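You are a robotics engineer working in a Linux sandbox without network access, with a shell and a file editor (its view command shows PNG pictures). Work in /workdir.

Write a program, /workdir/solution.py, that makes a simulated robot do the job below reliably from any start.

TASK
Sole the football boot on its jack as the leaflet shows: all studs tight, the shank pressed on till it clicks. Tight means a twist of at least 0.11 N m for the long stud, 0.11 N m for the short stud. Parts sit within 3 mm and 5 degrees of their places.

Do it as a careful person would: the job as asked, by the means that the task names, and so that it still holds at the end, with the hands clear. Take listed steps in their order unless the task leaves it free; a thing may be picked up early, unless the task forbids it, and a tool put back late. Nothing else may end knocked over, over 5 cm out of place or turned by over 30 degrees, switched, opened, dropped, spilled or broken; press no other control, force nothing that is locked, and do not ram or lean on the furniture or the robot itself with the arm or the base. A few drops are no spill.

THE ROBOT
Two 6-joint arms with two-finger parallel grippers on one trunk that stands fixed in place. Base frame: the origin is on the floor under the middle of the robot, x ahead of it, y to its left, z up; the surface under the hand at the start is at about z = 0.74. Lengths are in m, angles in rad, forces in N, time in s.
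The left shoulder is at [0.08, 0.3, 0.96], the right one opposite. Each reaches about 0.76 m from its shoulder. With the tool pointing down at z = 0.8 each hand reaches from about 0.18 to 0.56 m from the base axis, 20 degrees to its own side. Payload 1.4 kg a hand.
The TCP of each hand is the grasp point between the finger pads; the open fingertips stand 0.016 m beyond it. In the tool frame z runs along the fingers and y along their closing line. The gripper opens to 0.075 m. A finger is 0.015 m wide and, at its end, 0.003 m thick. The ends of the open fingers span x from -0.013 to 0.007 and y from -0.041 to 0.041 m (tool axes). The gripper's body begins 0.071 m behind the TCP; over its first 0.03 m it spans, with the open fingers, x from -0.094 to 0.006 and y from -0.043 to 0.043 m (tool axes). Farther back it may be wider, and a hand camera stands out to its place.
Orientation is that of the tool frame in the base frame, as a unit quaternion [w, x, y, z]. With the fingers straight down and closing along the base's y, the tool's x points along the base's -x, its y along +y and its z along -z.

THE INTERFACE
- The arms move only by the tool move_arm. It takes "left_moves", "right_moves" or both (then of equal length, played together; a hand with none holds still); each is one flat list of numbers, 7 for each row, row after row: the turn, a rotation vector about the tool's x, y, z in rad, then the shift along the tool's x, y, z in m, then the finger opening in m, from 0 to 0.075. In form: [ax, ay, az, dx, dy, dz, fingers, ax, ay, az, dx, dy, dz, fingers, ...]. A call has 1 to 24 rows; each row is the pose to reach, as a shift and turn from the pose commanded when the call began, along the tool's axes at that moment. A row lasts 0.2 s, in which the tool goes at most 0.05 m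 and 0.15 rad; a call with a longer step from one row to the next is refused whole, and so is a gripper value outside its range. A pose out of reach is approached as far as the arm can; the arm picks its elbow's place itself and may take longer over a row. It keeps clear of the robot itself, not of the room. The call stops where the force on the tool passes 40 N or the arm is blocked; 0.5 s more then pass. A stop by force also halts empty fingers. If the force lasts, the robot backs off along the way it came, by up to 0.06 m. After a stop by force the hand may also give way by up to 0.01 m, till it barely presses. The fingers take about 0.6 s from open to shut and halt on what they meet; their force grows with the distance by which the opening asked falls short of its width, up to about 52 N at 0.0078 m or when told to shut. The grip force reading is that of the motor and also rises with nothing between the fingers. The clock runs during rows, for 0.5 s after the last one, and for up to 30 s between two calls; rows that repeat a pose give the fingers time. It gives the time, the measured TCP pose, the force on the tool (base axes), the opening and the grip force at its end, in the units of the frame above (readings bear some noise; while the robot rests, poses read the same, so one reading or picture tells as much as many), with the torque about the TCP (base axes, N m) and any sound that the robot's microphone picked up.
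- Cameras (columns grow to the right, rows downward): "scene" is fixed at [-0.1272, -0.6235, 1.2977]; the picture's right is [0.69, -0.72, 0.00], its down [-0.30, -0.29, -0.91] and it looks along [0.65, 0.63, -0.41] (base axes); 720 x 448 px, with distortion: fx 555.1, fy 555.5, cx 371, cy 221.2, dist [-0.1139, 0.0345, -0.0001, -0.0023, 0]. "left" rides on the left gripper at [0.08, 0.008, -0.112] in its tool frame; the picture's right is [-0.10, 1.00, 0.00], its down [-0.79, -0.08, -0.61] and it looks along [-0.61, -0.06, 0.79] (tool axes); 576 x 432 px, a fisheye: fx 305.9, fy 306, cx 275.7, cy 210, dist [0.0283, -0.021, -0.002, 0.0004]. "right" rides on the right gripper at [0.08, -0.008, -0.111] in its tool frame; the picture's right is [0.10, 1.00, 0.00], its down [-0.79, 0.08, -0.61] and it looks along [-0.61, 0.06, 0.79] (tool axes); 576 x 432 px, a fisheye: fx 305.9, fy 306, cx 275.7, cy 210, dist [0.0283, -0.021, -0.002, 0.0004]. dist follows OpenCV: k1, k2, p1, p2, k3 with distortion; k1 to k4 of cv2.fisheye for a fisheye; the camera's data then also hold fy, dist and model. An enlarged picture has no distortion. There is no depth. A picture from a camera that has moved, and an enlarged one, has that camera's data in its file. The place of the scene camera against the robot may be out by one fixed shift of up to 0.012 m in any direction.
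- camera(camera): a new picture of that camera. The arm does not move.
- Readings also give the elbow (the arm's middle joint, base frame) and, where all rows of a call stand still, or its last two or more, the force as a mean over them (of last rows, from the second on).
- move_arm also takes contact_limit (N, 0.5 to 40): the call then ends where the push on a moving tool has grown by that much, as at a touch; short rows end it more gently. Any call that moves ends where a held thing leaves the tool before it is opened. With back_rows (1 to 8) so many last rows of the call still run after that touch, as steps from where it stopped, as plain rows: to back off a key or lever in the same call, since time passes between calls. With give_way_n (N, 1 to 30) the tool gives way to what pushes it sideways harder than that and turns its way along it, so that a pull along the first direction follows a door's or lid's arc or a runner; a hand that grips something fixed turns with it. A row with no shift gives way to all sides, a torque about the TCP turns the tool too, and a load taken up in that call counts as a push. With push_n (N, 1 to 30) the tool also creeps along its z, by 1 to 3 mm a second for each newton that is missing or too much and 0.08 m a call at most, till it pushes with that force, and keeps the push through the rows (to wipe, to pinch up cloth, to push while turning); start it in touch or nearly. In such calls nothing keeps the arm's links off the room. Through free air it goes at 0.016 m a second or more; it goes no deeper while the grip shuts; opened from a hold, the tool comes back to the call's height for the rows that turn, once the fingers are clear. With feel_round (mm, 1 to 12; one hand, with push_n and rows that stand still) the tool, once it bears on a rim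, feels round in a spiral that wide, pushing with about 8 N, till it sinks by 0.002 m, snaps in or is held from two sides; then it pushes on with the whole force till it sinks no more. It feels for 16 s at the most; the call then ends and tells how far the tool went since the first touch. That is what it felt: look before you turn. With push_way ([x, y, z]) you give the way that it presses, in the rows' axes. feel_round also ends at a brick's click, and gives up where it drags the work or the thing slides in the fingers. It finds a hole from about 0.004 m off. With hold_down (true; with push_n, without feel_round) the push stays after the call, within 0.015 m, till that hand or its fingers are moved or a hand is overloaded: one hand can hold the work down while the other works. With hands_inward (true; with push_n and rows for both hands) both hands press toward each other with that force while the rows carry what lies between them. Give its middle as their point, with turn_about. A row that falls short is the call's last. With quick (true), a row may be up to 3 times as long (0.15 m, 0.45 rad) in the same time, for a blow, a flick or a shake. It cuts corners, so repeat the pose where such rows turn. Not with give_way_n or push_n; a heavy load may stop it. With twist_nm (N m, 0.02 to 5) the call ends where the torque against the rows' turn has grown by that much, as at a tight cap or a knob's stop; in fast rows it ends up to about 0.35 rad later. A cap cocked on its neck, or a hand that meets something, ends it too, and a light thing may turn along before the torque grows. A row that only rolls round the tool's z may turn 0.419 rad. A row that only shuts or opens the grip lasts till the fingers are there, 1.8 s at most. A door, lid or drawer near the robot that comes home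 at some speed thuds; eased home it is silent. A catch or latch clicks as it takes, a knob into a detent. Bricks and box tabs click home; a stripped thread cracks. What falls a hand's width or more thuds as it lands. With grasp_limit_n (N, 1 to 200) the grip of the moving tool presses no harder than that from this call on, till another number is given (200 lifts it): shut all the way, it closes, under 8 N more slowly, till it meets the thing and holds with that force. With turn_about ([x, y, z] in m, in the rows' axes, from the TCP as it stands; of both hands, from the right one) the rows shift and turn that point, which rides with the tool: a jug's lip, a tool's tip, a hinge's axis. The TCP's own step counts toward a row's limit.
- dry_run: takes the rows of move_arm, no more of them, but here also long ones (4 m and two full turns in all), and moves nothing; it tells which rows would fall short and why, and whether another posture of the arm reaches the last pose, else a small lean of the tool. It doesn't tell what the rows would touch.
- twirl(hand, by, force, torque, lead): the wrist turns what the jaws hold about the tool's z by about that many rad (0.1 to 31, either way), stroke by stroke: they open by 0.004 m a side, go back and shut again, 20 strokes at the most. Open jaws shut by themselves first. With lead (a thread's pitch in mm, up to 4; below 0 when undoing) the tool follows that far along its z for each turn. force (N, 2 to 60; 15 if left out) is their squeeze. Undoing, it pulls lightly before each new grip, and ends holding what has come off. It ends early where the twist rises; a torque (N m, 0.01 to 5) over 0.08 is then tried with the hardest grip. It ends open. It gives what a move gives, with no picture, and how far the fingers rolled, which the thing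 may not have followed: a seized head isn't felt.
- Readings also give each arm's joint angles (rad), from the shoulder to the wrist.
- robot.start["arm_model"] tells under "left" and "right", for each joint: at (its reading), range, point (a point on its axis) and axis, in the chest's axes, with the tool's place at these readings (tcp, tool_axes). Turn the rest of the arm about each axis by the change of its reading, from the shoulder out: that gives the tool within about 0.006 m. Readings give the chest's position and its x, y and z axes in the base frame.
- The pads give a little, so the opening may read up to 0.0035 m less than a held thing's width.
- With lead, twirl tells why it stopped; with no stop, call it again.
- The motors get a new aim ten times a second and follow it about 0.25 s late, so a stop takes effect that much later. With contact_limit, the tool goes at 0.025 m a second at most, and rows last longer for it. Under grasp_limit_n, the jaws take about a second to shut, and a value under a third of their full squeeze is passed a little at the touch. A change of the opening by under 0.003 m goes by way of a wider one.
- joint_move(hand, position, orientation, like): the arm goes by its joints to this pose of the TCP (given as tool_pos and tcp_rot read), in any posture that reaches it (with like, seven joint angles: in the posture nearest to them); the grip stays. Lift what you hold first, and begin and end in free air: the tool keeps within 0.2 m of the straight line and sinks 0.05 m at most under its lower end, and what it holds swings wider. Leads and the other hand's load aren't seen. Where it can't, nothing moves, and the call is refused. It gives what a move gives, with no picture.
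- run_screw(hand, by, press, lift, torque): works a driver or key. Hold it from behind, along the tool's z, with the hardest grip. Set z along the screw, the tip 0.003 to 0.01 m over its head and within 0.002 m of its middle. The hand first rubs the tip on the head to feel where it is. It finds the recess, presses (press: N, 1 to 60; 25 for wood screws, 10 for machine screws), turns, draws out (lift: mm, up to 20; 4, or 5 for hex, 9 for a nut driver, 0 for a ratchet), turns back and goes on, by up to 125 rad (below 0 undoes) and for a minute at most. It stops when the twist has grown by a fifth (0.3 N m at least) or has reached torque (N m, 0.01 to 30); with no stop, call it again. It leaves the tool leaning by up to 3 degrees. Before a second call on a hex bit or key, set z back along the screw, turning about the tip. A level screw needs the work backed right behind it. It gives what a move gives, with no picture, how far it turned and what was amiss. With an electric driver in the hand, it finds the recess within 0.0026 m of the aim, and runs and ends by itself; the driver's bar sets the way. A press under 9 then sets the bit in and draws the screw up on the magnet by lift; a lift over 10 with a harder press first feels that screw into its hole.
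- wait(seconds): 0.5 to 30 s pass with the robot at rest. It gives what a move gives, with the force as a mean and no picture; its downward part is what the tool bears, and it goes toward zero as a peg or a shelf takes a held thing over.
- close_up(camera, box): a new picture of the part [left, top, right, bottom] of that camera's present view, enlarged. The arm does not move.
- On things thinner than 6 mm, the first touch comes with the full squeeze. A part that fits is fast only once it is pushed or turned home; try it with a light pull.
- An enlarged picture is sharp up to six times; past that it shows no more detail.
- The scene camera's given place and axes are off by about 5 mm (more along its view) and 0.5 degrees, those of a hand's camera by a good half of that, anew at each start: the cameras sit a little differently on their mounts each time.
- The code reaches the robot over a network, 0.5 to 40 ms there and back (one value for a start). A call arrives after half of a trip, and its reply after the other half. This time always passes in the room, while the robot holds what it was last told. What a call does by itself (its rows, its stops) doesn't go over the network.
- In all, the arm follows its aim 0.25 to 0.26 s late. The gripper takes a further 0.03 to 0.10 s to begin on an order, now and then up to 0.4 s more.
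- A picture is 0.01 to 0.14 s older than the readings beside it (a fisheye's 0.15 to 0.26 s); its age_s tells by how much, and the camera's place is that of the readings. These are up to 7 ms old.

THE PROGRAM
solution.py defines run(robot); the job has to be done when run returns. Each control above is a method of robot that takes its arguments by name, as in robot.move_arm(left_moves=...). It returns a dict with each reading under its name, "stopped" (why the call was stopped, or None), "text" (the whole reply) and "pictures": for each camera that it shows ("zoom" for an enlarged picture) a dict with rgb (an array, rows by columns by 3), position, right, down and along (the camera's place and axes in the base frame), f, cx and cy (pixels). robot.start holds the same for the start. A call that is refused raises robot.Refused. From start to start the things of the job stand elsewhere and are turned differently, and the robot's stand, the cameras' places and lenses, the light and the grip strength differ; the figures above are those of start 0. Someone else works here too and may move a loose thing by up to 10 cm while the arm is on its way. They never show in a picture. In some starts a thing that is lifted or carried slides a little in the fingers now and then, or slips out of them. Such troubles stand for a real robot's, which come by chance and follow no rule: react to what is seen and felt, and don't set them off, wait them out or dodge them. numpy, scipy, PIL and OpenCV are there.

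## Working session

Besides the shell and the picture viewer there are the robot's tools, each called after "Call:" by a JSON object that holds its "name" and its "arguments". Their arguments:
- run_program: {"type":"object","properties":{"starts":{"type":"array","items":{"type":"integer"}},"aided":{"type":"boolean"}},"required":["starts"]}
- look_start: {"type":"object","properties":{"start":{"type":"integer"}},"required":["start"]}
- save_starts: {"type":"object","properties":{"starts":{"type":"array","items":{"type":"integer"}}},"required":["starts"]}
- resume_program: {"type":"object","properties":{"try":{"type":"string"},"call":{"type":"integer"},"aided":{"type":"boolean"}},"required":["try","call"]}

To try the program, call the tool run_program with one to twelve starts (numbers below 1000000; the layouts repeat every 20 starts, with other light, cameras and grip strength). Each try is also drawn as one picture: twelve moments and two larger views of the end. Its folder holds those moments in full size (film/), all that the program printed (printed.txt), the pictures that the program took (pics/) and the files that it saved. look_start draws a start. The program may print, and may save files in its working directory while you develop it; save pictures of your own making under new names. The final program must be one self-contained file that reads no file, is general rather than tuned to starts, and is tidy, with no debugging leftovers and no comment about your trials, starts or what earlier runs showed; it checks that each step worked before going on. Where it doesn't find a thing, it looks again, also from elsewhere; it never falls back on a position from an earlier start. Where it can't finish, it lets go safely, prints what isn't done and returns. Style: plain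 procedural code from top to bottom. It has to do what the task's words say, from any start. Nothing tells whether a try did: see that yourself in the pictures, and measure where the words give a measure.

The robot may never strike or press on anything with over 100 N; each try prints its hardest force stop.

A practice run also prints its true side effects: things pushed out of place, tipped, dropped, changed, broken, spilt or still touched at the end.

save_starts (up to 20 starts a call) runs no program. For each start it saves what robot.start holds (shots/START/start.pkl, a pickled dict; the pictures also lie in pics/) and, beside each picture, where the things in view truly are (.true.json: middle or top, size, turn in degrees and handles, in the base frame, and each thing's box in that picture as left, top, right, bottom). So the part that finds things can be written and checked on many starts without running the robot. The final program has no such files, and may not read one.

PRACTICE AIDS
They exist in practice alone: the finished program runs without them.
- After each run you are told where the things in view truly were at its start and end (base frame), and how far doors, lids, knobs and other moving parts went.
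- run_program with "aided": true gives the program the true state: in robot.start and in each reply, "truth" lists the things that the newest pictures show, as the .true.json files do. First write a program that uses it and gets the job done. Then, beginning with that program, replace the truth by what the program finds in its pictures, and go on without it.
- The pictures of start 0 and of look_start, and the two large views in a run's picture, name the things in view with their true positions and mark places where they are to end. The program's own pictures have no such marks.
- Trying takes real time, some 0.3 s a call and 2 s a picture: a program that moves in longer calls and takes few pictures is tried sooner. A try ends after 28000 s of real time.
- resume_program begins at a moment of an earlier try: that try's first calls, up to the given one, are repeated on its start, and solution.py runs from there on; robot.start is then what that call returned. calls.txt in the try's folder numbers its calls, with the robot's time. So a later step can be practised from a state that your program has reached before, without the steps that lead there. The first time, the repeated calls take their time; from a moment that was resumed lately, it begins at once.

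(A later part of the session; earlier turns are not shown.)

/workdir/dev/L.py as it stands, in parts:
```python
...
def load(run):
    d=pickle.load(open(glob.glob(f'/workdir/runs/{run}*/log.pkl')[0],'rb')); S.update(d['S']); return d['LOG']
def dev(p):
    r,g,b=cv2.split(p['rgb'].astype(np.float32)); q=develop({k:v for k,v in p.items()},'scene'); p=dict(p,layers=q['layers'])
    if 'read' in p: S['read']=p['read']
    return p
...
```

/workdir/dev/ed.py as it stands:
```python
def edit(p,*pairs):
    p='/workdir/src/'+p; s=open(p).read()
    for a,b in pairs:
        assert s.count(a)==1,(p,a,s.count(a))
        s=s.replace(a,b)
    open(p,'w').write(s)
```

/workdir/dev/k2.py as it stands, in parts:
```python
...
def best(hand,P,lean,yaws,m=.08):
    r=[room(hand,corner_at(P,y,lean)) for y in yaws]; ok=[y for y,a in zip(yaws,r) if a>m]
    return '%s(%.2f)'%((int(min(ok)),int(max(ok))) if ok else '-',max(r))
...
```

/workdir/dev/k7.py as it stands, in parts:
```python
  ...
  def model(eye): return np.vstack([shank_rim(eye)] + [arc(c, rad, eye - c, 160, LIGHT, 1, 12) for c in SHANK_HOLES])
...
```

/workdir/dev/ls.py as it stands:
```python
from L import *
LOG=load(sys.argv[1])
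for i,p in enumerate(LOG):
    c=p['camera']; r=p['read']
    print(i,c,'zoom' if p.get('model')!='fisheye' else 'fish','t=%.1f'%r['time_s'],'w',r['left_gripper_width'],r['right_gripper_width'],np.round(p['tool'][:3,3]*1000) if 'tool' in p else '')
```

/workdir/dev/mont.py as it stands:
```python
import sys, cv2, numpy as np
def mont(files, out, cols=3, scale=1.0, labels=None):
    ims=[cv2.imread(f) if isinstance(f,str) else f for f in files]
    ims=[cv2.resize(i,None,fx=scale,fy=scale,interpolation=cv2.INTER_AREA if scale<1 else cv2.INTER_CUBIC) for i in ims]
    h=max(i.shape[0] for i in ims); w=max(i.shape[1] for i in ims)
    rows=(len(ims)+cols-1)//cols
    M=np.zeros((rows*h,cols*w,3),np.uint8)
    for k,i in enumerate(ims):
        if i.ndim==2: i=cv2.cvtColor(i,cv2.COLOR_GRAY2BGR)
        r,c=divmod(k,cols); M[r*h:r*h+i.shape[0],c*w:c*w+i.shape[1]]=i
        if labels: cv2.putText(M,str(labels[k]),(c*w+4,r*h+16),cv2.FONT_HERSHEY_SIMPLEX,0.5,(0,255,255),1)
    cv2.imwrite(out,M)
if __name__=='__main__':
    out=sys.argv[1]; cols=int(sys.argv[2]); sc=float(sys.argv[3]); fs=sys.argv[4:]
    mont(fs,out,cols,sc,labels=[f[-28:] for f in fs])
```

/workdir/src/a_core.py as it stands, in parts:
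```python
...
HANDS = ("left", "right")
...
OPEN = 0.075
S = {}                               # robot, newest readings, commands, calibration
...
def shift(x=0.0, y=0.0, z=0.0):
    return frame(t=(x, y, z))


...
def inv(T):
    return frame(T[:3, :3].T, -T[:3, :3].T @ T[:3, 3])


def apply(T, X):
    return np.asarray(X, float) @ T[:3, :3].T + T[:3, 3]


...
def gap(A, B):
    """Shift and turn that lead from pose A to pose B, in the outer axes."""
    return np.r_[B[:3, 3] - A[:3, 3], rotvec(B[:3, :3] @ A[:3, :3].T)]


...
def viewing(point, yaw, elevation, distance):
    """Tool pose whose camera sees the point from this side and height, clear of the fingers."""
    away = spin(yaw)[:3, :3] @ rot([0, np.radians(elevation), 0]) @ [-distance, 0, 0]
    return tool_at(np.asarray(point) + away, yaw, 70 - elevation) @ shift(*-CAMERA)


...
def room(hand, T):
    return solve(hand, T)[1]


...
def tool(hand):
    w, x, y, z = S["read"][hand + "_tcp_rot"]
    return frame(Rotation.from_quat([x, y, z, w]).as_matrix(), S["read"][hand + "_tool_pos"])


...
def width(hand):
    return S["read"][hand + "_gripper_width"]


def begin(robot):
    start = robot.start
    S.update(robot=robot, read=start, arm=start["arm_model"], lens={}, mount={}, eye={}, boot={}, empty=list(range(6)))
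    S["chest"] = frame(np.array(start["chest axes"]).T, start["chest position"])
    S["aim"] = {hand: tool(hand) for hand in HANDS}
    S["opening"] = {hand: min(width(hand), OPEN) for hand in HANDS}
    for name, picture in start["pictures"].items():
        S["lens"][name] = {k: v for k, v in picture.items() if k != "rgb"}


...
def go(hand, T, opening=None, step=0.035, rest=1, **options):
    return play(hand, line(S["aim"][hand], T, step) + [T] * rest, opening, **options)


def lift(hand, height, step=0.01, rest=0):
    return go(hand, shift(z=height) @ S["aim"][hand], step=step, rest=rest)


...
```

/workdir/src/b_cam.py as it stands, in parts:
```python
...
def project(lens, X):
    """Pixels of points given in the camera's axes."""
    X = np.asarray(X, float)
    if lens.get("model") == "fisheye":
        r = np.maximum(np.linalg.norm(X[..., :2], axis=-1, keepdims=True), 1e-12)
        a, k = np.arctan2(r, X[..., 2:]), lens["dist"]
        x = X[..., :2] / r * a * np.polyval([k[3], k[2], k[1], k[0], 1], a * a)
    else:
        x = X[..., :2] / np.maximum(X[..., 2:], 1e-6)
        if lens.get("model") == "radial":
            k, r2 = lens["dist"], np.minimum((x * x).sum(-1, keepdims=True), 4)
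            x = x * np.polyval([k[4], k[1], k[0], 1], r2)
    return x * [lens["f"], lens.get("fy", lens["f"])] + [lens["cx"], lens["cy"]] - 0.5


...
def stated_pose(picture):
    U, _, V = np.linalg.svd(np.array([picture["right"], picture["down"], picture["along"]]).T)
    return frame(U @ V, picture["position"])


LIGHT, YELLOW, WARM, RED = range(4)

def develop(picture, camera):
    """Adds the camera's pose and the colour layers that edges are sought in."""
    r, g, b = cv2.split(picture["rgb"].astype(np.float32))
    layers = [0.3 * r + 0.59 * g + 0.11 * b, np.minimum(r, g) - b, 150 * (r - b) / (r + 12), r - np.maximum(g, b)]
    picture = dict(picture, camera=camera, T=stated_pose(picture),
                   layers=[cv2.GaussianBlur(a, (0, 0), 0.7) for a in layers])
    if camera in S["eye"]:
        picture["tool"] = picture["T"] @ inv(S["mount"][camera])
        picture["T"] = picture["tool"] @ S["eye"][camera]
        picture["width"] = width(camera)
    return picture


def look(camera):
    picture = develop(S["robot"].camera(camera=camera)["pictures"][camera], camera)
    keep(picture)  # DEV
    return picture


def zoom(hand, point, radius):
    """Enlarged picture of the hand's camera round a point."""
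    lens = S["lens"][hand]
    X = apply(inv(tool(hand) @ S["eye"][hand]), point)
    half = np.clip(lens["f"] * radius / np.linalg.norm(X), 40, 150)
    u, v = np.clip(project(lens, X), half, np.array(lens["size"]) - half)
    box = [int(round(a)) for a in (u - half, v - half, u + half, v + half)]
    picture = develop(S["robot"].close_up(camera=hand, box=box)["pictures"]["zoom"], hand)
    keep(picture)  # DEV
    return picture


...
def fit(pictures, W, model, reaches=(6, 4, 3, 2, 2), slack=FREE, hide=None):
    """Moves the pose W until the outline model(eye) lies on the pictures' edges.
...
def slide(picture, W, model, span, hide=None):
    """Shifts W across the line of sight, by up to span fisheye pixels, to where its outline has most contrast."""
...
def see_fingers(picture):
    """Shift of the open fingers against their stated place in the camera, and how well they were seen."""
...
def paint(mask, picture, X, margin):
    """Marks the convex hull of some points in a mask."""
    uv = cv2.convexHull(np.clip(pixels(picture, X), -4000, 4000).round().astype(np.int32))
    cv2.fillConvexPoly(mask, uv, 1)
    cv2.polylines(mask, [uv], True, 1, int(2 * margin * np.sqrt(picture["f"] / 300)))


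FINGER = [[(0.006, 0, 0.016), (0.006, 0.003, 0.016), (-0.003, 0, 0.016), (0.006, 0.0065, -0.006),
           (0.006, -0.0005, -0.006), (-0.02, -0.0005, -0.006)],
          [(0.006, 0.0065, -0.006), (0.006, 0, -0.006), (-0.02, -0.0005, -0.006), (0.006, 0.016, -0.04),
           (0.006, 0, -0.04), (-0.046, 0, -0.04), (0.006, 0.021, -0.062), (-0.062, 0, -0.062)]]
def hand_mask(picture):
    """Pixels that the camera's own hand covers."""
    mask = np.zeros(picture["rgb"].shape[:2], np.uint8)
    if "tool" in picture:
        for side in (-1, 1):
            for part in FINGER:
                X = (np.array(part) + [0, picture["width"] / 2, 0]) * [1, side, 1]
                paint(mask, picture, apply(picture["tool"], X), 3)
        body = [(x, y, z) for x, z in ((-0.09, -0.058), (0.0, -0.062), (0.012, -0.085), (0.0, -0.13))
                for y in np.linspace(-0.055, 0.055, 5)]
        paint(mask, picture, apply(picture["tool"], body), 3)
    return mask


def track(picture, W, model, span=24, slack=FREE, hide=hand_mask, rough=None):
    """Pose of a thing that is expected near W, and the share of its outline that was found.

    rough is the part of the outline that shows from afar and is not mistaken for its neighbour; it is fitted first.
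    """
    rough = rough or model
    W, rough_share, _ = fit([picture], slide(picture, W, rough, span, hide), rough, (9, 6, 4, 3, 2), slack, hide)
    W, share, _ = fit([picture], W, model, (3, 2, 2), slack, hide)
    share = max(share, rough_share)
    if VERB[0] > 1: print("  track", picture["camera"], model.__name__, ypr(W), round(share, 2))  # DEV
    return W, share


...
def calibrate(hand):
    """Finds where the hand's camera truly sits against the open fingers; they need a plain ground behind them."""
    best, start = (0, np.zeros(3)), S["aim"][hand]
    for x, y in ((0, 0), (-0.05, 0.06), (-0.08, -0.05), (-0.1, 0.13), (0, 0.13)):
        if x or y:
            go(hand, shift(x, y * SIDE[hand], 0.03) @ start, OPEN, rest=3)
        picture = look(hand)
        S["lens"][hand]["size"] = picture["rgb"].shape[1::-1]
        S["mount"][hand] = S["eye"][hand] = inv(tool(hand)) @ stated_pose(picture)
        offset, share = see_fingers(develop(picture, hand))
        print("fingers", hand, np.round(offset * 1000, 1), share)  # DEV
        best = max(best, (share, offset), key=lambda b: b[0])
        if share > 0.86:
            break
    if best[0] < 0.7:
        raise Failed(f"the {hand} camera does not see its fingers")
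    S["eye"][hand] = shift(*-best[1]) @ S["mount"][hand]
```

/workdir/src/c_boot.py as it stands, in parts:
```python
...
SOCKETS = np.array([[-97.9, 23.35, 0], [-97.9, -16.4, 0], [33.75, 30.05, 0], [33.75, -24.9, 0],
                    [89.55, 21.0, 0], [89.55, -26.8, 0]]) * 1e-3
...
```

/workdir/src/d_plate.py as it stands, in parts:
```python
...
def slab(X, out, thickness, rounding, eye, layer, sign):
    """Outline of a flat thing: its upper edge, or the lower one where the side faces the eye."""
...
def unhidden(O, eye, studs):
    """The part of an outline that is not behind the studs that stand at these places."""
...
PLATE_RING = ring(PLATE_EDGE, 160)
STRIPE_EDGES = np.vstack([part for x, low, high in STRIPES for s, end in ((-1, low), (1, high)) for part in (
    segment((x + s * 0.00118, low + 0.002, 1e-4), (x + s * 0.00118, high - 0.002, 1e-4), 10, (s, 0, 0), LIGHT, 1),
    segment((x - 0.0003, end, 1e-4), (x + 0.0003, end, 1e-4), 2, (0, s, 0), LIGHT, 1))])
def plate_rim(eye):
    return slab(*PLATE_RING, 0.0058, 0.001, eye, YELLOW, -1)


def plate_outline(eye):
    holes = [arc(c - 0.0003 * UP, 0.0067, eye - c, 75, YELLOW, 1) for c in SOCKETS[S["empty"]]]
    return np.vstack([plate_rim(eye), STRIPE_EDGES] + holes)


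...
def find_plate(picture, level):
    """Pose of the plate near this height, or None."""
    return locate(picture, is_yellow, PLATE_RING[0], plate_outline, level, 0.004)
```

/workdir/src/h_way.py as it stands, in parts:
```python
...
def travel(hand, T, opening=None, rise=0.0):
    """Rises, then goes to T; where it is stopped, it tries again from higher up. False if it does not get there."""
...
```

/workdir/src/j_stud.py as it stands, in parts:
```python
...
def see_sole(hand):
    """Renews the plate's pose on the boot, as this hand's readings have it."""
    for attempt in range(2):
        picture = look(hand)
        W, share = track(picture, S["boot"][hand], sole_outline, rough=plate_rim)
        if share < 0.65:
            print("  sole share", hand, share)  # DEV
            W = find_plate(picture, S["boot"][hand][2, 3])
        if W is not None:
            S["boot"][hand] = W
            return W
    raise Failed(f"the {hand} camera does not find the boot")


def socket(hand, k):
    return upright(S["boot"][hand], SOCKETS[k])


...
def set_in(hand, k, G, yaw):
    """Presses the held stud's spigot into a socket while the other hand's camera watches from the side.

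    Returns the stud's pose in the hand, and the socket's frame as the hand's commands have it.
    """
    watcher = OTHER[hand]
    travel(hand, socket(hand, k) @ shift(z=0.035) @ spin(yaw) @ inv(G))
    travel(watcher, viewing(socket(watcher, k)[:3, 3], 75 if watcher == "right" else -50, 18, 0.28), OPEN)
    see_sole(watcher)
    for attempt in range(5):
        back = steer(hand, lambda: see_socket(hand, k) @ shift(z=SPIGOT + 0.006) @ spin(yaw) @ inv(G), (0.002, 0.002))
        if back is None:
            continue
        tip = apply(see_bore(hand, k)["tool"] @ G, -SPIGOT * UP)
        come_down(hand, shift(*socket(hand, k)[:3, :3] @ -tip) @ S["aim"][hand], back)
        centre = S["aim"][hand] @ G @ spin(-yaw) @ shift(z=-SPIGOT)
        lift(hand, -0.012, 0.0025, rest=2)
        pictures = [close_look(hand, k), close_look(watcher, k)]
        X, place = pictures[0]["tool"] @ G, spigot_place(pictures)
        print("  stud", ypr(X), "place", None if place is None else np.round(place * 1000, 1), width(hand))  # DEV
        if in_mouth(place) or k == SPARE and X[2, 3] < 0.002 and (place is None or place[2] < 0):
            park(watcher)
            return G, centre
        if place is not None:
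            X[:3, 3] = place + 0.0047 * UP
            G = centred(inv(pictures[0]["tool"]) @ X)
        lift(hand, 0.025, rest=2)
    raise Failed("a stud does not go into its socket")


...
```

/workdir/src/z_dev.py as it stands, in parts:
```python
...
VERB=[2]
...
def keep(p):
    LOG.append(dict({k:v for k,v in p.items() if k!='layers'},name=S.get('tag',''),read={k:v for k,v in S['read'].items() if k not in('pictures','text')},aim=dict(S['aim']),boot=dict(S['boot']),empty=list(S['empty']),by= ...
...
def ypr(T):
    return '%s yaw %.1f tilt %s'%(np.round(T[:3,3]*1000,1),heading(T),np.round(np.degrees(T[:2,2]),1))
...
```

```bash
cd /workdir/dev; cat > /tmp/e.py <<'EOF'
from ed import edit
edit('b_cam.py',("np.minimum(r, g) - b, 150","np.maximum(np.minimum(r, g) - b, 0), 150"),
("""    W, rough_share, _ = fit([picture], slide(picture, W, rough, span, hide), rough, (9, 6, 4, 3, 2), slack, hide)
    W, share, _ = fit([picture], W, model, (3, 2, 2), slack, hide)
    share = max(share, rough_share)
    if VERB[0] > 1: print("  track", picture["camera"], model.__name__, ypr(W), round(share, 2))  # DEV
    return W, share
""","""    slid, fits = slide(picture, W, rough, span, hide), []
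    for start, reaches in ((slid, (9, 6, 4, 3, 2)), (slid, (24, 16, 10, 6, 4, 3, 2)), (W, (36, 24, 16, 10, 6, 4, 3, 2))):
        X, rough_share, _ = fit([picture], start, rough, reaches, slack, hide)
        X, share, _ = fit([picture], X, model, (3, 2, 2), slack, hide)
        fits.append((X, (share + rough_share) / 2))
        if fits[-1][1] > 0.88:
            break
    return max(fits, key=lambda f: f[1])
"""))
edit('d_plate.py',("""    return slab(*PLATE_RING, 0.0058, 0.001, eye, YELLOW, -1)
""","""    return unhidden(slab(*PLATE_RING, 0.0058, 0.001, eye, YELLOW, -1), eye, np.delete(SOCKETS, S["empty"], 0))
"""),("""    return np.vstack([plate_rim(eye), STRIPE_EDGES] + holes)
""","""    return np.vstack([plate_rim(eye), unhidden(np.vstack([STRIPE_EDGES] + holes), eye, np.delete(SOCKETS, S["empty"], 0))])
"""))
edit('j_stud.py',("""    for attempt in range(2):
        picture = look(hand)
        W, share = track(picture, S["boot"][hand], sole_outline, rough=plate_rim)
        if share < 0.65:
            print("  sole share", hand, share)  # DEV
            W = find_plate(picture, S["boot"][hand][2, 3])
        if W is not None:
            S["boot"][hand] = W
            return W
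    raise""","""    aim = S["aim"][hand]
    for attempt in range(4):
        picture = look(hand)
        W, share = track(picture, S["boot"][hand], sole_outline, rough=plate_rim)
        if share < 0.75: print("  sole share", hand, share)  # DEV
        if share < 0.62:
            W = find_plate(picture, S["boot"][hand][2, 3])
        if W is not None:
            S["boot"][hand] = W
            if attempt:
                go(hand, aim, step=0.01, rest=3)
            return
        lift(hand, 0.012 * attempt, rest=3)
    raise"""),
("""    travel(watcher, viewing(socket(watcher, k)[:3, 3], 75 if watcher == "right" else -50, 18, 0.28), OPEN)
""","""    views = [viewing(socket(watcher, k)[:3, 3], 75 if watcher == "right" else -50, 18, d) for d in (0.28, 0.3, 0.32, 0.35)]
    travel(watcher, max(views, key=lambda T: min(room(watcher, T), 0.35)), OPEN)
"""))
EOF
PYTHONPATH=. python /tmp/e.py; grep -n "see_sole(" ../src/*.py; OMP_NUM_THREADS=1 python sp.py; cat > t13.py <<'EOF'
from L import *
for run in ['027_start2','027_start3','027_start4','033_start41','033_start45','033_start48']:
    L=load(run); d=[]
    for p in L:
        if 'tool' in p:
            S['read']=p['read']; d.append(np.linalg.norm(gap(p['tool'],tool(p['camera']))[:3])*1000)
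    d=np.array(d); print(run,np.round(np.percentile(d,[50,90,95,99,100]),2),[(i,round(float(x),1)) for i,x in enumerate(d) if x>.5])
    for h in HANDS:
        print('   ',h,[[round(room(h,viewing(socket(h,k)[:3,3],75 if h=='right' else -50,18,dd)),2).item() for dd in (.28,.3,.32)] for k in ((0,1,2) if h=='right' else (3,4,5))])
EOF
python t13.py
```

```text
../src/j_stud.py:11:def see_sole(hand):
../src/j_stud.py:34:    see_sole(hand)
../src/j_stud.py:103:        see_sole(hand)
../src/j_stud.py:131:    see_sole(watcher)
../src/k_shank.py:85:        see_sole("left")
../src/k_shank.py:119:    see_sole("left")
../src/k_shank.py:136:            see_sole("left")
493 [0.73 0.85 0.9  0.92 0.97 0.98 1.  ]
219 [0.05 0.69 0.74 0.76 0.8  0.87 0.97]
027_start2 36 left False 0.67 [0, 1, 2, 3, 4, 5] [-3.1  0.3  0.4 15.2 19.  -7.8]
027_start4 101 left False 0.71 [2, 3, 4, 5] [ 0.7  4.3  1.  21.1  6.7 -0.3]
033_start41 34 left False 0.68 [0, 1, 2, 3, 4, 5] [ -5.5  -1.2   2.7   0.2  18.9 -16.9]
033_start45 122 right False 0.53 [3, 4, 5] None
033_start48 33 left False 0.71 [0, 1, 2, 3, 4, 5] [ -2.8  -0.5   0.5   4.1  11.7 -13.4]
033_start48 40 right False 0.05 [0, 1, 2, 3, 4, 5] None
033_start48 61 right False 0.07 [0, 1, 2, 3, 4, 5] None
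033_start48 63 left False 0.71 [0, 1, 2, 3, 4, 5] [ -3.9   0.4   0.8   1.7  -6.9 -12.8]
033_start48 121 right False 0.69 [2, 3, 4, 5] [-1.1 -1.5  0.8 -2.7 -0.6  3. ]
027_start2 [0.59 1.07 1.22 1.43 1.6 ] [(2, 0.5), (3, 0.5), (5, 0.5), (7, 0.5), (8, 0.6), (9, 0.8), (10, 0.9), (11, 1.0), (12, 0.9), (13, 1.0), (14, 1.0), (17, 0.5), (21, 0.5), (22, 0.6), (24, 0.6), (26, 0.6), (27, 0.9), (30, 0.7), (31, 0.7), (32, 0.5), (33, 0.9), (36, 0.7), (37, 0.6), (40, 0.6), (43, 0.9), (44, 0.9), (45, 0.9), (46, 0.6), (48, 0.7), (49, 0.7), (50, 0.6), (51, 0.6), (52, 0.7), (54, 0.8), (55, 0.8), (60, 1.0), (62, 0.7), (66, 1.0), (67, 0.6), (68, 0.5), (69, 0.6), (70, 0.6), (72, 0.5), (76, 0.6), (79, 0.7), (80, 0.7), (81, 1.1), (82, 0.5), (83, 0.7), (85, 0.7), (86, 0.7), (88, 1.2), (89, 0.6), (91, 0.7), (92, 0.7), (96, 0.6), (98, 0.8), (99, 0.8), (100, 0.7), (101, 0.7), (103, 0.5), (104, 1.0), (105, 1.0), (106, 1.3), (107, 1.3), (108, 1.0), (109, 0.5), (111, 1.1), (113, 1.2), (114, 1.4), (115, 1.1), (116, 1.5), (117, 1.4), (118, 1.2), (120, 1.2), (122, 0.8), (123, 1.2), (125, 0.8), (127, 0.7), (128, 0.8), (129, 0.8), (130, 0.8), (131, 0.9), (133, 0.5), (134, 1.0), (136, 1.1), (137, 1.0), (138, 1.0), (139, 1.0), (140, 1.2), (141, 0.6), (142, 0.7), (143, 0.6), (144, 0.8), (145, 0.8), (146, 0.9), (147, 0.9), (148, 0.9), (149, 1.0), (150, 1.0), (151, 0.7), (152, 0.8), (153, 0.7), (154, 1.1), (156, 1.1), (157, 1.4), (158, 1.6), (159, 1.4), (161, 0.5), (165, 0.5), (167, 0.5), (169, 0.6), (170, 0.6), (171, 0.6), (172, 0.6), (173, 0.5), (174, 0.7), (175, 0.6), (176, 0.6), (179, 0.6), (187, 0.7), (191, 0.7), (193, 0.7), (194, 0.6)]
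    left [[1.05, 1.02, 0.99], [1.13, 1.11, 1.09], [1.11, 1.07, 1.04]]
    right [[0.43, 0.54, 0.62], [0.77, 0.84, 0.88], [0.72, 0.68, 0.63]]
027_start3 [0.59 1.35 1.46 1.61 1.68] [(2, 0.6), (3, 0.6), (4, 0.9), (5, 0.9), (6, 0.5), (9, 0.5), (10, 0.5), (11, 0.9), (12, 1.1), (13, 1.1), (14, 1.1), (15, 1.1), (16, 1.0), (17, 1.1), (20, 0.7), (22, 0.6), (24, 1.3), (28, 0.6), (29, 1.3), (30, 0.7), (31, 0.7), (33, 0.5), (38, 0.6), (39, 0.5), (40, 0.6), (41, 0.6), (44, 1.2), (46, 0.6), (50, 1.2), (51, 0.6), (57, 0.6), (60, 0.6), (61, 0.6), (62, 0.8), (63, 0.8), (64, 1.3), (66, 0.5), (70, 1.4), (71, 0.6), (78, 0.5), (79, 0.7), (80, 0.7), (81, 1.0), (82, 0.8), (83, 0.7), (84, 1.1), (85, 1.2), (86, 1.5), (87, 1.5), (88, 1.2), (89, 0.7), (91, 1.3), (93, 1.6), (94, 1.3), (95, 1.4), (96, 0.9), (97, 1.1), (98, 0.6), (99, 1.0), (100, 1.1), (101, 1.2), (102, 1.1), (103, 0.6), (104, 1.2), (105, 1.1), (106, 1.1), (107, 1.1), (108, 1.2), (109, 0.5), (110, 0.7), (111, 1.1), (113, 1.4), (114, 1.1), (115, 1.3), (116, 1.2), (117, 1.4), (118, 0.6), (119, 0.8), (120, 0.8), (121, 0.7), (122, 0.8), (124, 1.0), (125, 1.0), (126, 1.0), (127, 1.3), (128, 1.3), (129, 1.2), (131, 0.5), (132, 1.5), (134, 1.3), (135, 1.5), (136, 1.4), (137, 1.6), (138, 1.7), (140, 1.6), (141, 1.6), (142, 1.4), (143, 1.5), (144, 1.5), (145, 0.6), (146, 0.8), (147, 0.6), (149, 0.6), (150, 0.8), (164, 0.5), (168, 0.6)]
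    left [[1.02, 0.99, 0.98], [1.12, 1.1, 1.08], [1.05, 1.01, 0.98]]
    right [[0.38, 0.49, 0.58], [0.74, 0.81, 0.87], [0.71, 0.68, 0.63]]
027_start4 [0.56 1.67 1.78 2.01 2.18] [(2, 1.2), (3, 1.2), (9, 1.0), (10, 1.1), (11, 1.0), (12, 1.1), (13, 1.2), (14, 1.1), (17, 0.7), (18, 0.8), (19, 0.7), (21, 0.6), (22, 1.8), (23, 0.5), (28, 1.8), (31, 0.5), (33, 0.7), (37, 0.5), (41, 0.9), (42, 0.7), (43, 0.8), (44, 0.9), (45, 0.9), (46, 1.1), (47, 1.1), (48, 1.1), (49, 1.1), (50, 0.8), (52, 0.6), (54, 0.6), (57, 1.8), (58, 0.5), (63, 1.6), (64, 0.6), (66, 0.7), (68, 0.5), (80, 0.5), (82, 0.8), (85, 0.6), (86, 0.6), (88, 0.8), (89, 0.6), (90, 1.7), (92, 0.6), (97, 0.5), (98, 1.7), (99, 0.5), (101, 0.6), (110, 0.6), (114, 1.5), (115, 0.9), (116, 1.2), (117, 1.3), (118, 0.6), (119, 1.4), (120, 1.3), (121, 1.5), (122, 1.5), (123, 1.5), (124, 0.5), (126, 1.6), (127, 0.6), (128, 1.7), (129, 1.6), (130, 1.7), (131, 1.6), (132, 1.6), (133, 1.5), (135, 1.9), (136, 0.5), (138, 0.5), (139, 0.5), (141, 0.9), (142, 1.3), (143, 1.3), (144, 1.5), (145, 1.5), (146, 1.3), (147, 0.8), (149, 1.6), (150, 0.5), (151, 1.7), (152, 1.7), (153, 1.7), (154, 1.5), (155, 1.6), (156, 1.7), (158, 1.4), (159, 1.5), (160, 0.6), (161, 1.5), (162, 1.5), (163, 1.5), (164, 1.1), (166, 1.5), (167, 1.4), (168, 1.5), (169, 1.5), (170, 1.6), (173, 1.8), (174, 0.8), (175, 1.8), (176, 1.9), (177, 2.2), (178, 0.5), (179, 2.0), (180, 1.8), (181, 1.8), (182, 1.9), (183, 2.0), (184, 2.0), (185, 1.7), (186, 1.5), (187, 2.1), (188, 2.0), (189, 0.5), (190, 1.6), (191, 1.5), (192, 1.7), (193, 1.7), (194, 1.6), (195, 0.5), (196, 0.7), (198, 0.9), (199, 0.6), (200, 0.7), (201, 0.6), (202, 0.6), (208, 0.6), (219, 0.7)]
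    left [[1.06, 1.03, 1.0], [1.14, 1.12, 1.1], [1.13, 1.09, 1.06]]
    right [[0.45, 0.55, 0.64], [0.79, 0.86, 0.91], [0.72, 0.68, 0.64]]
033_start41 [0.75 1.9  2.07 2.26 2.35] [(3, 1.3), (4, 1.3), (10, 1.4), (11, 1.3), (12, 1.3), (13, 1.3), (14, 1.3), (15, 1.0), (17, 1.1), (18, 0.8), (19, 0.6), (22, 0.6), (23, 0.5), (25, 1.9), (27, 0.5), (31, 2.0), (35, 0.6), (37, 0.5), (40, 0.9), (41, 0.9), (42, 1.0), (43, 1.1), (44, 0.9), (46, 1.3), (47, 1.3), (48, 1.4), (49, 1.3), (50, 1.3), (51, 1.4), (53, 1.3), (54, 1.2), (55, 1.7), (56, 1.5), (57, 1.5), (58, 1.2), (60, 0.7), (65, 2.1), (67, 0.7), (71, 2.2), (74, 0.5), (75, 0.7), (76, 0.5), (77, 0.6), (78, 0.6), (87, 1.9), (88, 0.5), (93, 1.9), (96, 0.7), (98, 0.9), (104, 0.7), (105, 1.0), (106, 1.0), (107, 1.1), (108, 1.0), (110, 2.1), (111, 1.6), (112, 1.9), (113, 1.9), (114, 1.8), (116, 1.1), (117, 1.8), (118, 0.9), (119, 2.1), (120, 2.1), (121, 2.0), (122, 1.8), (123, 2.0), (124, 0.6), (125, 1.3), (126, 1.4), (127, 1.4), (128, 1.3), (130, 1.7), (131, 1.8), (132, 1.7), (133, 1.7), (134, 1.5), (136, 0.9), (137, 1.7), (138, 1.1), (139, 2.0), (140, 1.7), (141, 2.2), (142, 2.0), (143, 2.0), (144, 1.5), (145, 0.6), (146, 1.4), (147, 1.4), (148, 1.5), (149, 1.6), (150, 0.5), (151, 1.5), (152, 1.7), (153, 1.4), (154, 1.4), (155, 1.7), (157, 0.8), (158, 2.3), (159, 2.3), (160, 0.9), (161, 2.1), (162, 2.3), (163, 2.1), (164, 2.1), (165, 0.7), (166, 1.5), (167, 1.6), (168, 1.7), (169, 1.8), (170, 1.7), (173, 0.6), (174, 0.6)]
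    left [[1.01, 0.99, 0.97], [1.12, 1.1, 1.07], [1.05, 1.01, 0.98]]
    right [[0.44, 0.54, 0.63], [0.78, 0.85, 0.9], [0.72, 0.69, 0.64]]
033_start45 [0.45 1.28 1.43 1.57 1.72] [(3, 0.6), (4, 0.6), (7, 0.5), (8, 0.8), (11, 0.8), (13, 0.6), (14, 0.6), (18, 0.9), (19, 0.9), (20, 0.9), (21, 0.9), (22, 0.8), (23, 0.6), (30, 1.5), (31, 0.6), (35, 1.5), (37, 0.6), (39, 0.6), (49, 0.7), (50, 0.8), (51, 0.8), (52, 0.8), (53, 0.8), (54, 1.0), (61, 1.5), (62, 0.6), (67, 1.4), (69, 0.7), (71, 0.7), (73, 0.7), (81, 1.1), (84, 0.8), (85, 0.8), (86, 0.5), (87, 1.1), (89, 0.9), (91, 0.6), (93, 0.6), (102, 0.5), (104, 0.5), (107, 0.5), (110, 0.6), (114, 1.4), (115, 1.1), (116, 1.1), (117, 1.1), (118, 1.4), (121, 0.6), (122, 1.5), (123, 0.6), (124, 1.3), (126, 1.3), (127, 1.5), (128, 1.1), (129, 1.4), (130, 1.4), (133, 0.9), (134, 0.9), (135, 1.0), (137, 0.9), (138, 1.0), (139, 0.9), (140, 0.9), (141, 1.0), (144, 1.2), (146, 1.0), (147, 1.3), (148, 1.3), (149, 1.1), (150, 1.3), (152, 0.7), (153, 0.6), (154, 0.6), (155, 0.6), (157, 1.1), (158, 1.0), (159, 1.0), (160, 1.0), (161, 1.0), (163, 0.6), (164, 1.3), (166, 1.2), (167, 1.7), (168, 1.2), (169, 1.6), (170, 1.5), (171, 0.6), (172, 1.4), (173, 1.7), (179, 0.6), (185, 0.6)]
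    left [[1.04, 1.01, 0.99], [1.14, 1.12, 1.1], [1.07, 1.03, 1.0]]
    right [[0.44, 0.54, 0.62], [0.77, 0.84, 0.88], [0.72, 0.68, 0.64]]
033_start48 [0.54 1.25 1.41 1.55 1.69] [(3, 0.8), (4, 0.8), (12, 0.6), (13, 0.6), (14, 0.9), (15, 0.8), (16, 0.8), (17, 0.5), (18, 0.5), (24, 1.5), (25, 0.6), (30, 1.1), (32, 1.5), (34, 0.7), (35, 0.7), (36, 0.7), (37, 0.7), (38, 1.3), (39, 1.3), (40, 0.7), (42, 0.5), (43, 0.5), (45, 1.2), (46, 0.5), (48, 0.6), (49, 0.6), (51, 1.6), (53, 1.3), (55, 0.5), (56, 0.7), (57, 0.7), (58, 0.9), (59, 1.2), (60, 1.2), (61, 0.5), (62, 0.7), (63, 0.6), (64, 0.6), (67, 0.7), (69, 0.9), (70, 0.8), (71, 0.7), (72, 0.7), (73, 0.7), (74, 0.7), (76, 0.6), (77, 0.5), (78, 0.7), (79, 0.6), (80, 0.6), (81, 0.7), (87, 1.3), (88, 0.6), (90, 0.6), (91, 0.6), (92, 0.6), (93, 1.2), (95, 0.8), (97, 0.8), (98, 0.9), (99, 0.6), (100, 0.5), (111, 0.6), (113, 1.5), (114, 0.5), (118, 0.5), (119, 1.5), (121, 0.5), (123, 0.5), (125, 0.5), (126, 0.6), (127, 0.6), (130, 0.5), (134, 0.8), (135, 1.2), (136, 1.2), (137, 1.3), (138, 1.3), (139, 0.9), (141, 0.7), (142, 1.3), (144, 1.5), (145, 0.6), (146, 1.2), (147, 1.4), (148, 1.7), (150, 1.5), (151, 1.3), (153, 1.2), (155, 0.7), (156, 0.5), (158, 0.7), (160, 0.6), (162, 0.7)]
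    left [[1.0, 0.97, 0.95], [1.13, 1.11, 1.09], [1.04, 1.0, 0.96]]
    right [[0.32, 0.45, 0.54], [0.72, 0.8, 0.86], [0.68, 0.65, 0.61]]
```

```bash
cd /workdir; grep -h -A1 "checkpoint in" runs/027_start[234]/printed.txt runs/033_start4*/printed.txt | grep -v "^--" | paste - - | awk '{print $3,$7,$(NF-2),$(NF-1),$NF}' | column -c 200; grep -h -B1 "  stud " runs/027_start[234]/printed.txt runs/033_start4*/printed.txt | grep -v "^--" | paste - - | cut -c1-170
```

```text
  spigot [-0.3 -0.4] [0. 1.] [0.23 0.3 ]	  stud [0.5 0.7 3.9] yaw 10.9 tilt [ 0.  -0.4] place [-0.3  0.3  0.5] 0.0155
  spigot [-4.7 -1.4] [3.3 1.2] [0.   0.44]	  stud [ 1.6  1.1 -0.4] yaw 38.6 tilt [-0.5 -0.6] place None 0.0158
  spigot [0.2 0. ] [0.  0.2] [0.39 0.34]	  stud [-1.6 -0.3  5.1] yaw 10.3 tilt [ 0.3 -0.4] place [-0.  -0.2  0.1] 0.0159
  spigot [-0.1  0.6] [0.  0.8] [0.39 0.27]	  stud [ 2.2 -0.   3.5] yaw -1.0 tilt [-1. -0.] place [0.6 0.  0.4] 0.0156
  spigot [ 0.1 -0.2] [0.  1.5] [0.45 0.36]	  stud [1.  1.7 4.3] yaw 63.3 tilt [-0.3 -0.4] place [0.2 0.1 0.8] 0.0156
  spigot [ 0.1 -0.2] [0. 0.] [0.46 0.39]	  stud [1.4 1.7 4.2] yaw 55.5 tilt [-0.8 -0.7] place [0.2 0.1 0. ] 0.0159
  spigot [ 0.  -0.1] [0. 0.] [0.47 0.34]	  stud [1.4 1.7 4.2] yaw 57.9 tilt [-0.1 -0.5] place [0.1 0.1 0. ] 0.016
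  spigot [0.1 0. ] [0.2 0.5] [0.28 0.24]	  stud [0.7 0.1 4.6] yaw 12.5 tilt [-0.9 -0. ] place [-0.  -0.1  0.4] 0.0155
  spigot [-0.2  0. ] [0.2 0.2] [0.23 0.26]	  stud [ 0.1 -0.   4.5] yaw 10.6 tilt [-0.4 -0. ] place [0.  0.2 0.2] 0.0157
  spigot [-0.1  0.1] [0.2 0.8] [0.39 0.33]	  stud [ 1.6 -0.2  4.2] yaw -1.3 tilt [-0.9  0.5] place [0.1 0.1 0.5] 0.0158
  spigot [ 0.1 -0.2] [0.  1.5] [0.39 0.37]	  stud [0.9 1.5 3.5] yaw 63.2 tilt [-0.4 -0.4] place [0.2 0.1 0.8] 0.0161
  spigot [ 0.1 -0.4] [0.  1.5] [0.34 0.38]	  stud [1.7 2.3 3.2] yaw 55.7 tilt [-0.5 -0.8] place [0.3 0.3 0.8] 0.0157
  spigot [ 0.1 -0.4] [0.  1.5] [0.41 0.38]	  stud [1.4 2.1 3.6] yaw 58.6 tilt [-0.4 -0.9] place [0.3 0.3 0.8] 0.0156
  spigot [0.1 0. ] [0.  1.2] [0.27 0.33]	  stud [ 0.5 -0.1  4.4] yaw 11.2 tilt [-0.4  0. ] place [-0.  -0.1  0.6] 0.0159
  spigot [-4.3 -2.2] [ 2.3 -0.8] [0.   0.38]	  stud [ 0.9  0.6 -1. ] yaw 37.9 tilt [-0.5 -0.1] place None 0.0158
  spigot [0.2 0.1] [0.2 1. ] [0.35 0.3 ]	  stud [-1.4 -0.4  5.1] yaw 10.1 tilt [-0.1 -0.1] place [ 0.1 -0.2  0.6] 0.0162
  spigot [0.  0.2] [0. 1.] [0.35 0.33]	  stud [ 1.9 -0.1  3.4] yaw -1.1 tilt [-0.7 -0.3] place [ 0.2 -0.   0.5] 0.0161
  spigot [ 0.  -0.2] [0.  1.5] [0.3  0.32]	  stud [1.3 2.4 3.8] yaw 63.0 tilt [-0.5 -0.8] place [0.1 0.2 0.8] 0.0161
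  spigot [ 0.1 -0.3] [0.2 0. ] [0.31 0.41]	  stud [1.4 2.  2.9] yaw 55.5 tilt [-0.2 -0.5] place [0.2 0.2 0.1] 0.016
  spigot [0.  0.1] [0. 0.] [0.37 0.34]	  stud [1.1 1.5 3.5] yaw 57.9 tilt [-0.7 -0.1] place [-0.1 -0.1  0. ] 0.0156
  spigot [0.4 0.4] [1.5 1. ] [0.29 0.23]	  stud [1.4 0.2 4.2] yaw 12.1 tilt [-0.8  0.1] place [ 0.3 -0.4  1.2] 0.0159
  spigot [-1.4 -5. ] [2.5 1. ] [0.28 0.19]	  stud [4.4 5.  4.3] yaw 37.9 tilt [-1.1 -0.9] place [3.  4.3 1.8] 0.0158
  spigot [-4.2 -1. ] [3.3 0.2] [0.  0.4]	  stud [1.4 0.6 1.1] yaw 38.3 tilt [-0.5 -0.3] place None 0.016
  spigot [0.1 0.5] [0.2 0.5] [0.21 0.17]	  stud [-0.8 -0.2  4.8] yaw 11.3 tilt [-0.2  0.1] place [ 0.5 -0.   0.4] 0.0159
  spigot [0.  0.2] [0.  0.5] [0.4  0.35]	  stud [2.2 0.2 3.6] yaw -0.4 tilt [-0.3 -0.1] place [ 0.2 -0.   0.2] 0.0159
  spigot [-0.1 -0.1] [0.  0.5] [0.38 0.27]	  stud [1.4 2.3 3.1] yaw 63.1 tilt [-0.2 -0.5] place [-0.   0.2  0.2] 0.0157
  spigot [ 0.  -0.2] [0.  0.2] [0.36 0.28]	  stud [1.9 2.4 2.7] yaw 55.4 tilt [ 0.  -0.4] place [0.1 0.2 0.1] 0.0158
  spigot [ 0.1 -0.5] [0.  1.2] [0.35 0.32]	  stud [1.3 1.4 3.3] yaw 58.3 tilt [-0.7 -0.4] place [0.3 0.4 0.6] 0.0157
  spigot [0.2 0.2] [0.5 0.8] [0.2  0.39]	  stud [2.2 0.  4.1] yaw 11.2 tilt [-1.1  0.5] place [ 0.2 -0.2  0.6] 0.0159
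  spigot [-7.2 -1.8] [-2.  1.] [0.   0.28]	  stud [ 1.5  1.4 -0.6] yaw 38.6 tilt [-0.5 -0.3] place None 0.0158
  spigot [-0.1  0.1] [0.2 0.2] [0.26 0.38]	  stud [-0.1  0.1  5.1] yaw 10.5 tilt [-0.3 -0. ] place [0.1 0.1 0.2] 0.0162
  spigot [0. 0.] [0.  0.5] [0.3  0.31]	  stud [ 2.6 -0.1  3.8] yaw -1.7 tilt [-0.8  0.2] place [0.  0.  0.2] 0.0158
  spigot [ 0.  -0.2] [0. 0.] [0.44 0.2 ]	  stud [1.1 1.6 3.9] yaw 63.1 tilt [-0.4 -0.7] place [0.1 0.2 0. ] 0.0159
  spigot [ 0.  -0.2] [0. 0.] [0.46 0.35]	  stud [0.6 0.5 4.1] yaw 55.0 tilt [-0.6 -0.2] place [0.1 0.2 0. ] 0.0156
  spigot [ 0.1 -0.2] [0.2 0. ] [0.46 0.31]	  stud [1.  1.2 4. ] yaw 58.4 tilt [-0.1 -0.6] place [0.2 0.1 0.1] 0.016
  spigot [ 0.4 -0.7] [1.2 0. ] [0.18 0.39]	  stud [2.9 0.7 2.7] yaw 11.9 tilt [-0.4 -0.4] place [-0.8 -0.5  0.6] 0.0157
  spigot [1.8 0.9] [ 0.2 -0.2] [0.22 0.38]	  stud [ 3.  -1.   3.7] yaw 11.9 tilt [-1.   0.4] place [ 0.6 -1.7  0. ] 0.0159
  spigot [0.3 1.9] [2. 2.] [0.21 0.25]	  stud [2.  0.1 5.9] yaw 12.0 tilt [-1.2  0.3] place [ 1.9 -0.   2. ] 0.0159
  spigot [0.2 1. ] [1.5 1. ] [0.21 0.22]	  stud [1.7 0.1 6.1] yaw 12.1 tilt [-1.4  0. ] place [ 1.  -0.   1.2] 0.0159
  spigot [0.5 1.2] [1.5 0.5] [0.23 0.24]	  stud [ 2.1 -0.1  6. ] yaw 12.7 tilt [-2.3  0.3] place [ 1.2 -0.3  1. ] 0.0159
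  spigot [-7.2 -0.9] [1.5 3. ] [0.   0.37]	  stud [ 1.2  0.2 -0.2] yaw 38.4 tilt [-0.3 -0.1] place None 0.0159
  spigot [0.1 0. ] [0.  0.2] [0.29 0.39]	  stud [-0.2 -0.3  4.3] yaw 10.9 tilt [-0.2  0.1] place [-0.  -0.1  0.1] 0.0157
  spigot [0.1 0.1] [0. 0.] [0.32 0.42]	  stud [ 2.8 -0.3  3.1] yaw -0.9 tilt [-0.8  0.2] place [ 0.1 -0.1  0. ] 0.0159
  spigot [ 0.  -0.1] [0.  1.5] [0.44 0.26]	  stud [0.3 0.4 3.9] yaw 63.4 tilt [-0.1 -0.2] place [0.  0.1 0.8] 0.0159bash: column: command not found
```

```bash
cd /workdir/dev; cat > t14.py <<'EOF'
from L import *
for run in ['027_start2','027_start4','033_start41','033_start48']:
    L=load(run)
    for h in HANDS:
        A=[];B=[];C=[]
        for p in L:
            if 'tool' in p and p['camera']==h and p.get('model')=='fisheye':
                S['read']=p['read']; T=tool(h); P=stated_pose(p)
                A.append(np.c_[T[:3,:3],np.eye(3)]); B.append(P[:3,3]-T[:3,3]); C.append(gap(T@S['mount'][h],P)[3:])
        A=np.vstack(A);B=np.concatenate(B);C=np.concatenate(C)
        x=np.linalg.lstsq(A,B,rcond=None)[0]; r=(B-A@x).reshape(-1,3)
        y=np.linalg.lstsq(A,C,rcond=None)[0]; r2=(C-A@y).reshape(-1,3)
        print(run,h,np.round(x*1000,1),'res',np.round(r.std(0)*1000,2),np.round(np.abs(r).max()*1000,2),'rot',np.round(y*1000,1),np.round(C.reshape(-1,3).std(0)*1000,2),np.round(r2.std(0)*1000,2))
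p=L[40]; print({k:v for k,v in p.items() if k not in('rgb','read','aim')})
EOF
python t14.py
```

```text
027_start2 left [  80.1    7.8 -111.5    0.     0.2   -0.1] res [0.18 0.18 0.19] 0.6 rot [-0.9 -0.9  1.3 -0.7  1.   0. ] [1.02 1.07 0.99] [0.79 0.69 0.98]
027_start2 right [  80.1   -7.8 -111.5   -0.6    0.7    0.1] res [0.17 0.15 0.23] 0.66 rot [-0.9 -1.8 -0.5 -1.2  0.6  0.1] [0.94 0.99 0.9 ] [0.84 0.67 0.9 ]
027_start4 left [  79.9    7.8 -111.8    0.3    0.2   -0.5] res [0.17 0.17 0.2 ] 0.52 rot [-0.6  1.5  1.1 -0.2 -0.1  1.3] [1.07 1.3  0.88] [0.76 0.81 0.86]
027_start4 right [  80.3   -7.9 -111.2    0.8    1.     0.4] res [0.16 0.18 0.16] 0.56 rot [-0.8  0.3  0.6 -0.2 -0.3  0.6] [0.86 0.84 0.84] [0.75 0.75 0.84]
033_start41 left [  80.     7.8 -111.6    0.2   -0.1   -0.2] res [0.14 0.18 0.2 ] 0.59 rot [ 0.4  0.2 -1.   0.6 -0.7 -0.5] [0.66 1.   0.96] [0.65 0.83 0.95]
033_start41 right [  80.1   -7.8 -111.5    1.4    0.3    0.1] res [0.17 0.16 0.2 ] 0.51 rot [ 2.1  1.2  0.8  0.6 -0.3  0.8] [0.97 0.95 0.96] [0.88 0.77 0.91]
033_start48 left [  79.9    7.8 -111.7    0.     0.3   -0.3] res [0.16 0.18 0.18] 0.47 rot [-3.4  0.6 -1.2 -1.5  0.3 -1.6] [0.83 1.3  0.92] [0.74 0.79 0.92]
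033_start48 right [  79.9   -7.8 -111.7   -0.6    1.    -0.2] res [0.2  0.18 0.22] 0.82 rot [-1.8 -0.5 -1.3 -1.2  0.4 -0.3] [0.89 0.97 0.98] [0.83 0.9  0.94]
{'position': array([ 0.5018, -0.0608,  1.0245]), 'right': array([-0.9739,  0.2092, -0.0884]), 'down': array([-0.086 ,  0.021 ,  0.9961]), 'along': array([ 0.2103,  0.9777, -0.0024]), 'f': 1852.4, 'cx': 311.8, 'cy': 776.1, 'age_s': 0.24, 'camera': 'right', 'T': array([[-0.97385983, -0.08595811,  0.21025755,  0.50520639],
       [ 0.20922407,  0.02096267,  0.97764301, -0.05631738],
       [-0.0884439 ,  0.99607819, -0.0024302 ,  1.02608785],
       [ 0.        ,  0.        ,  0.        ,  1.        ]]), 'tool': array([[-0.15410904, -0.96395808,  0.21687606,  0.53187718],
       [-0.59164887,  0.26582583,  0.76110988,  0.07356974],
       [-0.79132927, -0.01102057, -0.61129087,  1.01984865],
       [ 0.        ,  0.        ,  0.        ,  1.        ]]), 'width': 0.0751, 'name': ''}
```

```bash
cd /workdir/dev; cat > /tmp/e.py <<'EOF'
from ed import edit
s=open('/workdir/src/b_cam.py').read()
a=s.index('def develop('); b=s.index('def zoom(')
edit('b_cam.py',(s[a:b],'''def colour_layers(rgb):
    """The layers that edges are sought in."""
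    r, g, b = cv2.split(rgb.astype(np.float32))
    layers = [0.3 * r + 0.59 * g + 0.11 * b, np.maximum(np.minimum(r, g) - b, 0), 150 * (r - b) / (r + 12), r - np.maximum(g, b)]
    return [cv2.GaussianBlur(layer, (0, 0), 0.7) for layer in layers]


def develop(picture, hand):
    """Adds the poses of the tool and its camera, the finger opening and the colour layers."""
    picture = dict(picture, tool=tool(hand), T=tool(hand) @ S["eye"][hand], width=width(hand), layers=colour_layers(picture["rgb"]))
    keep(dict(picture, camera=hand))  # DEV
    return picture


def look(hand):
    return develop(S["robot"].camera(camera=hand)["pictures"][hand], hand)


'''),("""    picture = develop(S["robot"].close_up(camera=hand, box=box)["pictures"]["zoom"], hand)
    keep(picture)  # DEV
    return picture
""","""    return develop(S["robot"].close_up(camera=hand, box=box)["pictures"]["zoom"], hand)
"""),("np.clip(project(lens, X), half, np.array(lens[\"size\"]) - half)","np.clip(project(lens, X), half, np.array(lens[\"rgb\"].shape[1::-1]) - half)"),
("""    if "tool" in picture:
        for side in (-1, 1):
            for part in FINGER:
                X = (np.array(part) + [0, picture["width"] / 2, 0]) * [1, side, 1]
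                paint(mask, picture, apply(picture["tool"], X), 3)
        body = [(x, y, z) for x, z in ((-0.09, -0.058), (0.0, -0.062), (0.012, -0.085), (0.0, -0.13))
                for y in np.linspace(-0.055, 0.055, 5)]
        paint(mask, picture, apply(picture["tool"], body), 3)
""","""    for side, part in product((-1, 1), FINGER):
        X = (np.array(part) + [0, picture["width"] / 2, 0]) * [1, side, 1]
        paint(mask, picture, apply(picture["tool"], X), 3)
    body = [(x, y, z) for x, z in ((-0.09, -0.058), (0.0, -0.062), (0.012, -0.085), (0.0, -0.13))
            for y in np.linspace(-0.055, 0.055, 5)]
    paint(mask, picture, apply(picture["tool"], body), 3)
"""),
("""        picture = look(hand)
        S["lens"][hand]["size"] = picture["rgb"].shape[1::-1]
        S["mount"][hand] = S["eye"][hand] = inv(tool(hand)) @ stated_pose(picture)
        offset, share = see_fingers(develop(picture, hand))
""","""        offset, share = see_fingers(look(hand))
"""),("""shift(*-best[1]) @ S["mount"][hand]""","""shift(*-best[1]) @ S["eye"][hand]"""),
("""    best, start = (0, np.zeros(3)), S["aim"][hand]
""","""    best, start = (0, np.zeros(3)), S["aim"][hand]
    S["eye"][hand] = inv(tool(hand)) @ stated_pose(S["robot"].camera(camera=hand)["pictures"][hand])
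"""),
("""        x = X[..., :2] / np.maximum(X[..., 2:], 1e-6)
        if lens.get("model") == "radial":
            k, r2 = lens["dist"], np.minimum((x * x).sum(-1, keepdims=True), 4)
            x = x * np.polyval([k[4], k[1], k[0], 1], r2)
""","""        x = X[..., :2] / np.maximum(X[..., 2:], 1e-6)
"""))
edit('a_core.py',("""lens={}, mount={}, eye={}""","""lens=start["pictures"], eye={}"""),("""    for name, picture in start["pictures"].items():
        S["lens"][name] = {k: v for k, v in picture.items() if k != "rgb"}
""",""))
edit('../dev/L.py',("""    r,g,b=cv2.split(p['rgb'].astype(np.float32)); q=develop({k:v for k,v in p.items()},'scene'); p=dict(p,layers=q['layers'])
""","""    p=dict(p,layers=colour_layers(p['rgb']))
"""))
EOF
PYTHONPATH=. python /tmp/e.py; grep -n "mount\|\"camera\"\]" ../src/*.py; cd ..; grep -h -A1 "checkpoint in" runs/027_start[234]/printed.txt runs/033_start4*/printed.txt | grep -v "^--" | paste - - | awk '{printf "%s:%s%s%s  ", $3,$(NF-2),$(NF-1),$NF}'; cd dev; python ls.py 033_start48 | sed -n '30,68p' | grep zoom
```

```text
in0:shareleft0.47692307692307695  in1:shareleft0.5953488372093023  in2:[0.][-0.2][0.35]  in3:[-0.2][0.][0.43]  in4:[-0.1][0.][0.46]  in5:[-0.1][0.][0.46]  in0:shareleft0.5337837837837838  in1:[-0.1][0.][0.2]  in2:[-0.1][0.][0.4]  in3:[-0.1][0.][0.37]  in4:[-0.1][0.][0.37]  in5:[-0.1][0.][0.4]  in0:[0.1][0.8][0.26]  in1:[0.1][0.][0.38]  in2:[-0.1][0.][0.36]  in3:[-0.2][0.][0.31]  in4:[-0.2][0.][0.33]  in5:[0.][0.][0.38]  in0:[-0.2][0.2][0.24]  in1:[-0.5][0.][0.25]  in2:[-0.1][0.][0.25]  in3:[-0.1][0.][0.43]  in4:[-0.2][0.][0.4]  in5:[-0.2][0.][0.38]  in0:[0.1][0.2][0.15]  in1:[0.][0.][0.2]  in2:[-0.1][-0.2][0.22]  in3:shareright0.5401459854014599  in4:[-0.2][0.][0.34]  in5:[-0.1][0.][0.42]  in0:[0.6][0.2][0.11]  in0:[-1.][1.2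][0.11]  in0:[-1.][1.2][0.12]  in1:[0.2][0.][0.13]  in2:[0.1][-0.2][0.2]  in3:[-0.1][0.][0.42]  30 left zoom t=89.4 w 0.0159 0.0751 [554. 187. 934.]
31 left zoom t=94.4 w 0.0157 0.0751 [558. 185. 926.]
32 right zoom t=94.4 w 0.0157 0.0751 [ 527.   74. 1017.]
33 left zoom t=101.5 w 0.0158 0.0751 [560. 189. 926.]
38 left zoom t=116.8 w 0.0157 0.0751 [555. 186. 934.]
39 left zoom t=121.7 w 0.0159 0.0751 [558. 184. 926.]
40 right zoom t=121.7 w 0.0159 0.0751 [ 532.   74. 1020.]
45 left zoom t=129.3 w 0.0159 0.0751 [556. 185. 934.]
46 left zoom t=134.2 w 0.0159 0.0751 [560. 186. 928.]
47 right zoom t=134.2 w 0.0159 0.0751 [ 532.   74. 1019.]
51 left zoom t=141.7 w 0.0159 0.0751 [557. 186. 933.]
52 left zoom t=146.6 w 0.0159 0.0751 [560. 186. 927.]
53 right zoom t=146.6 w 0.0159 0.0751 [ 532.   75. 1019.]
54 left zoom t=153.8 w 0.0159 0.0751 [560. 189. 927.]
59 left zoom t=169.0 w 0.0159 0.0751 [556. 183. 933.]
60 left zoom t=173.9 w 0.0159 0.0751 [561. 184. 927.]
61 right zoom t=173.9 w 0.0159 0.0751 [ 534.   73. 1016.]
63 left zoom t=181.1 w 0.0157 0.0751 [561. 189. 928.]
```

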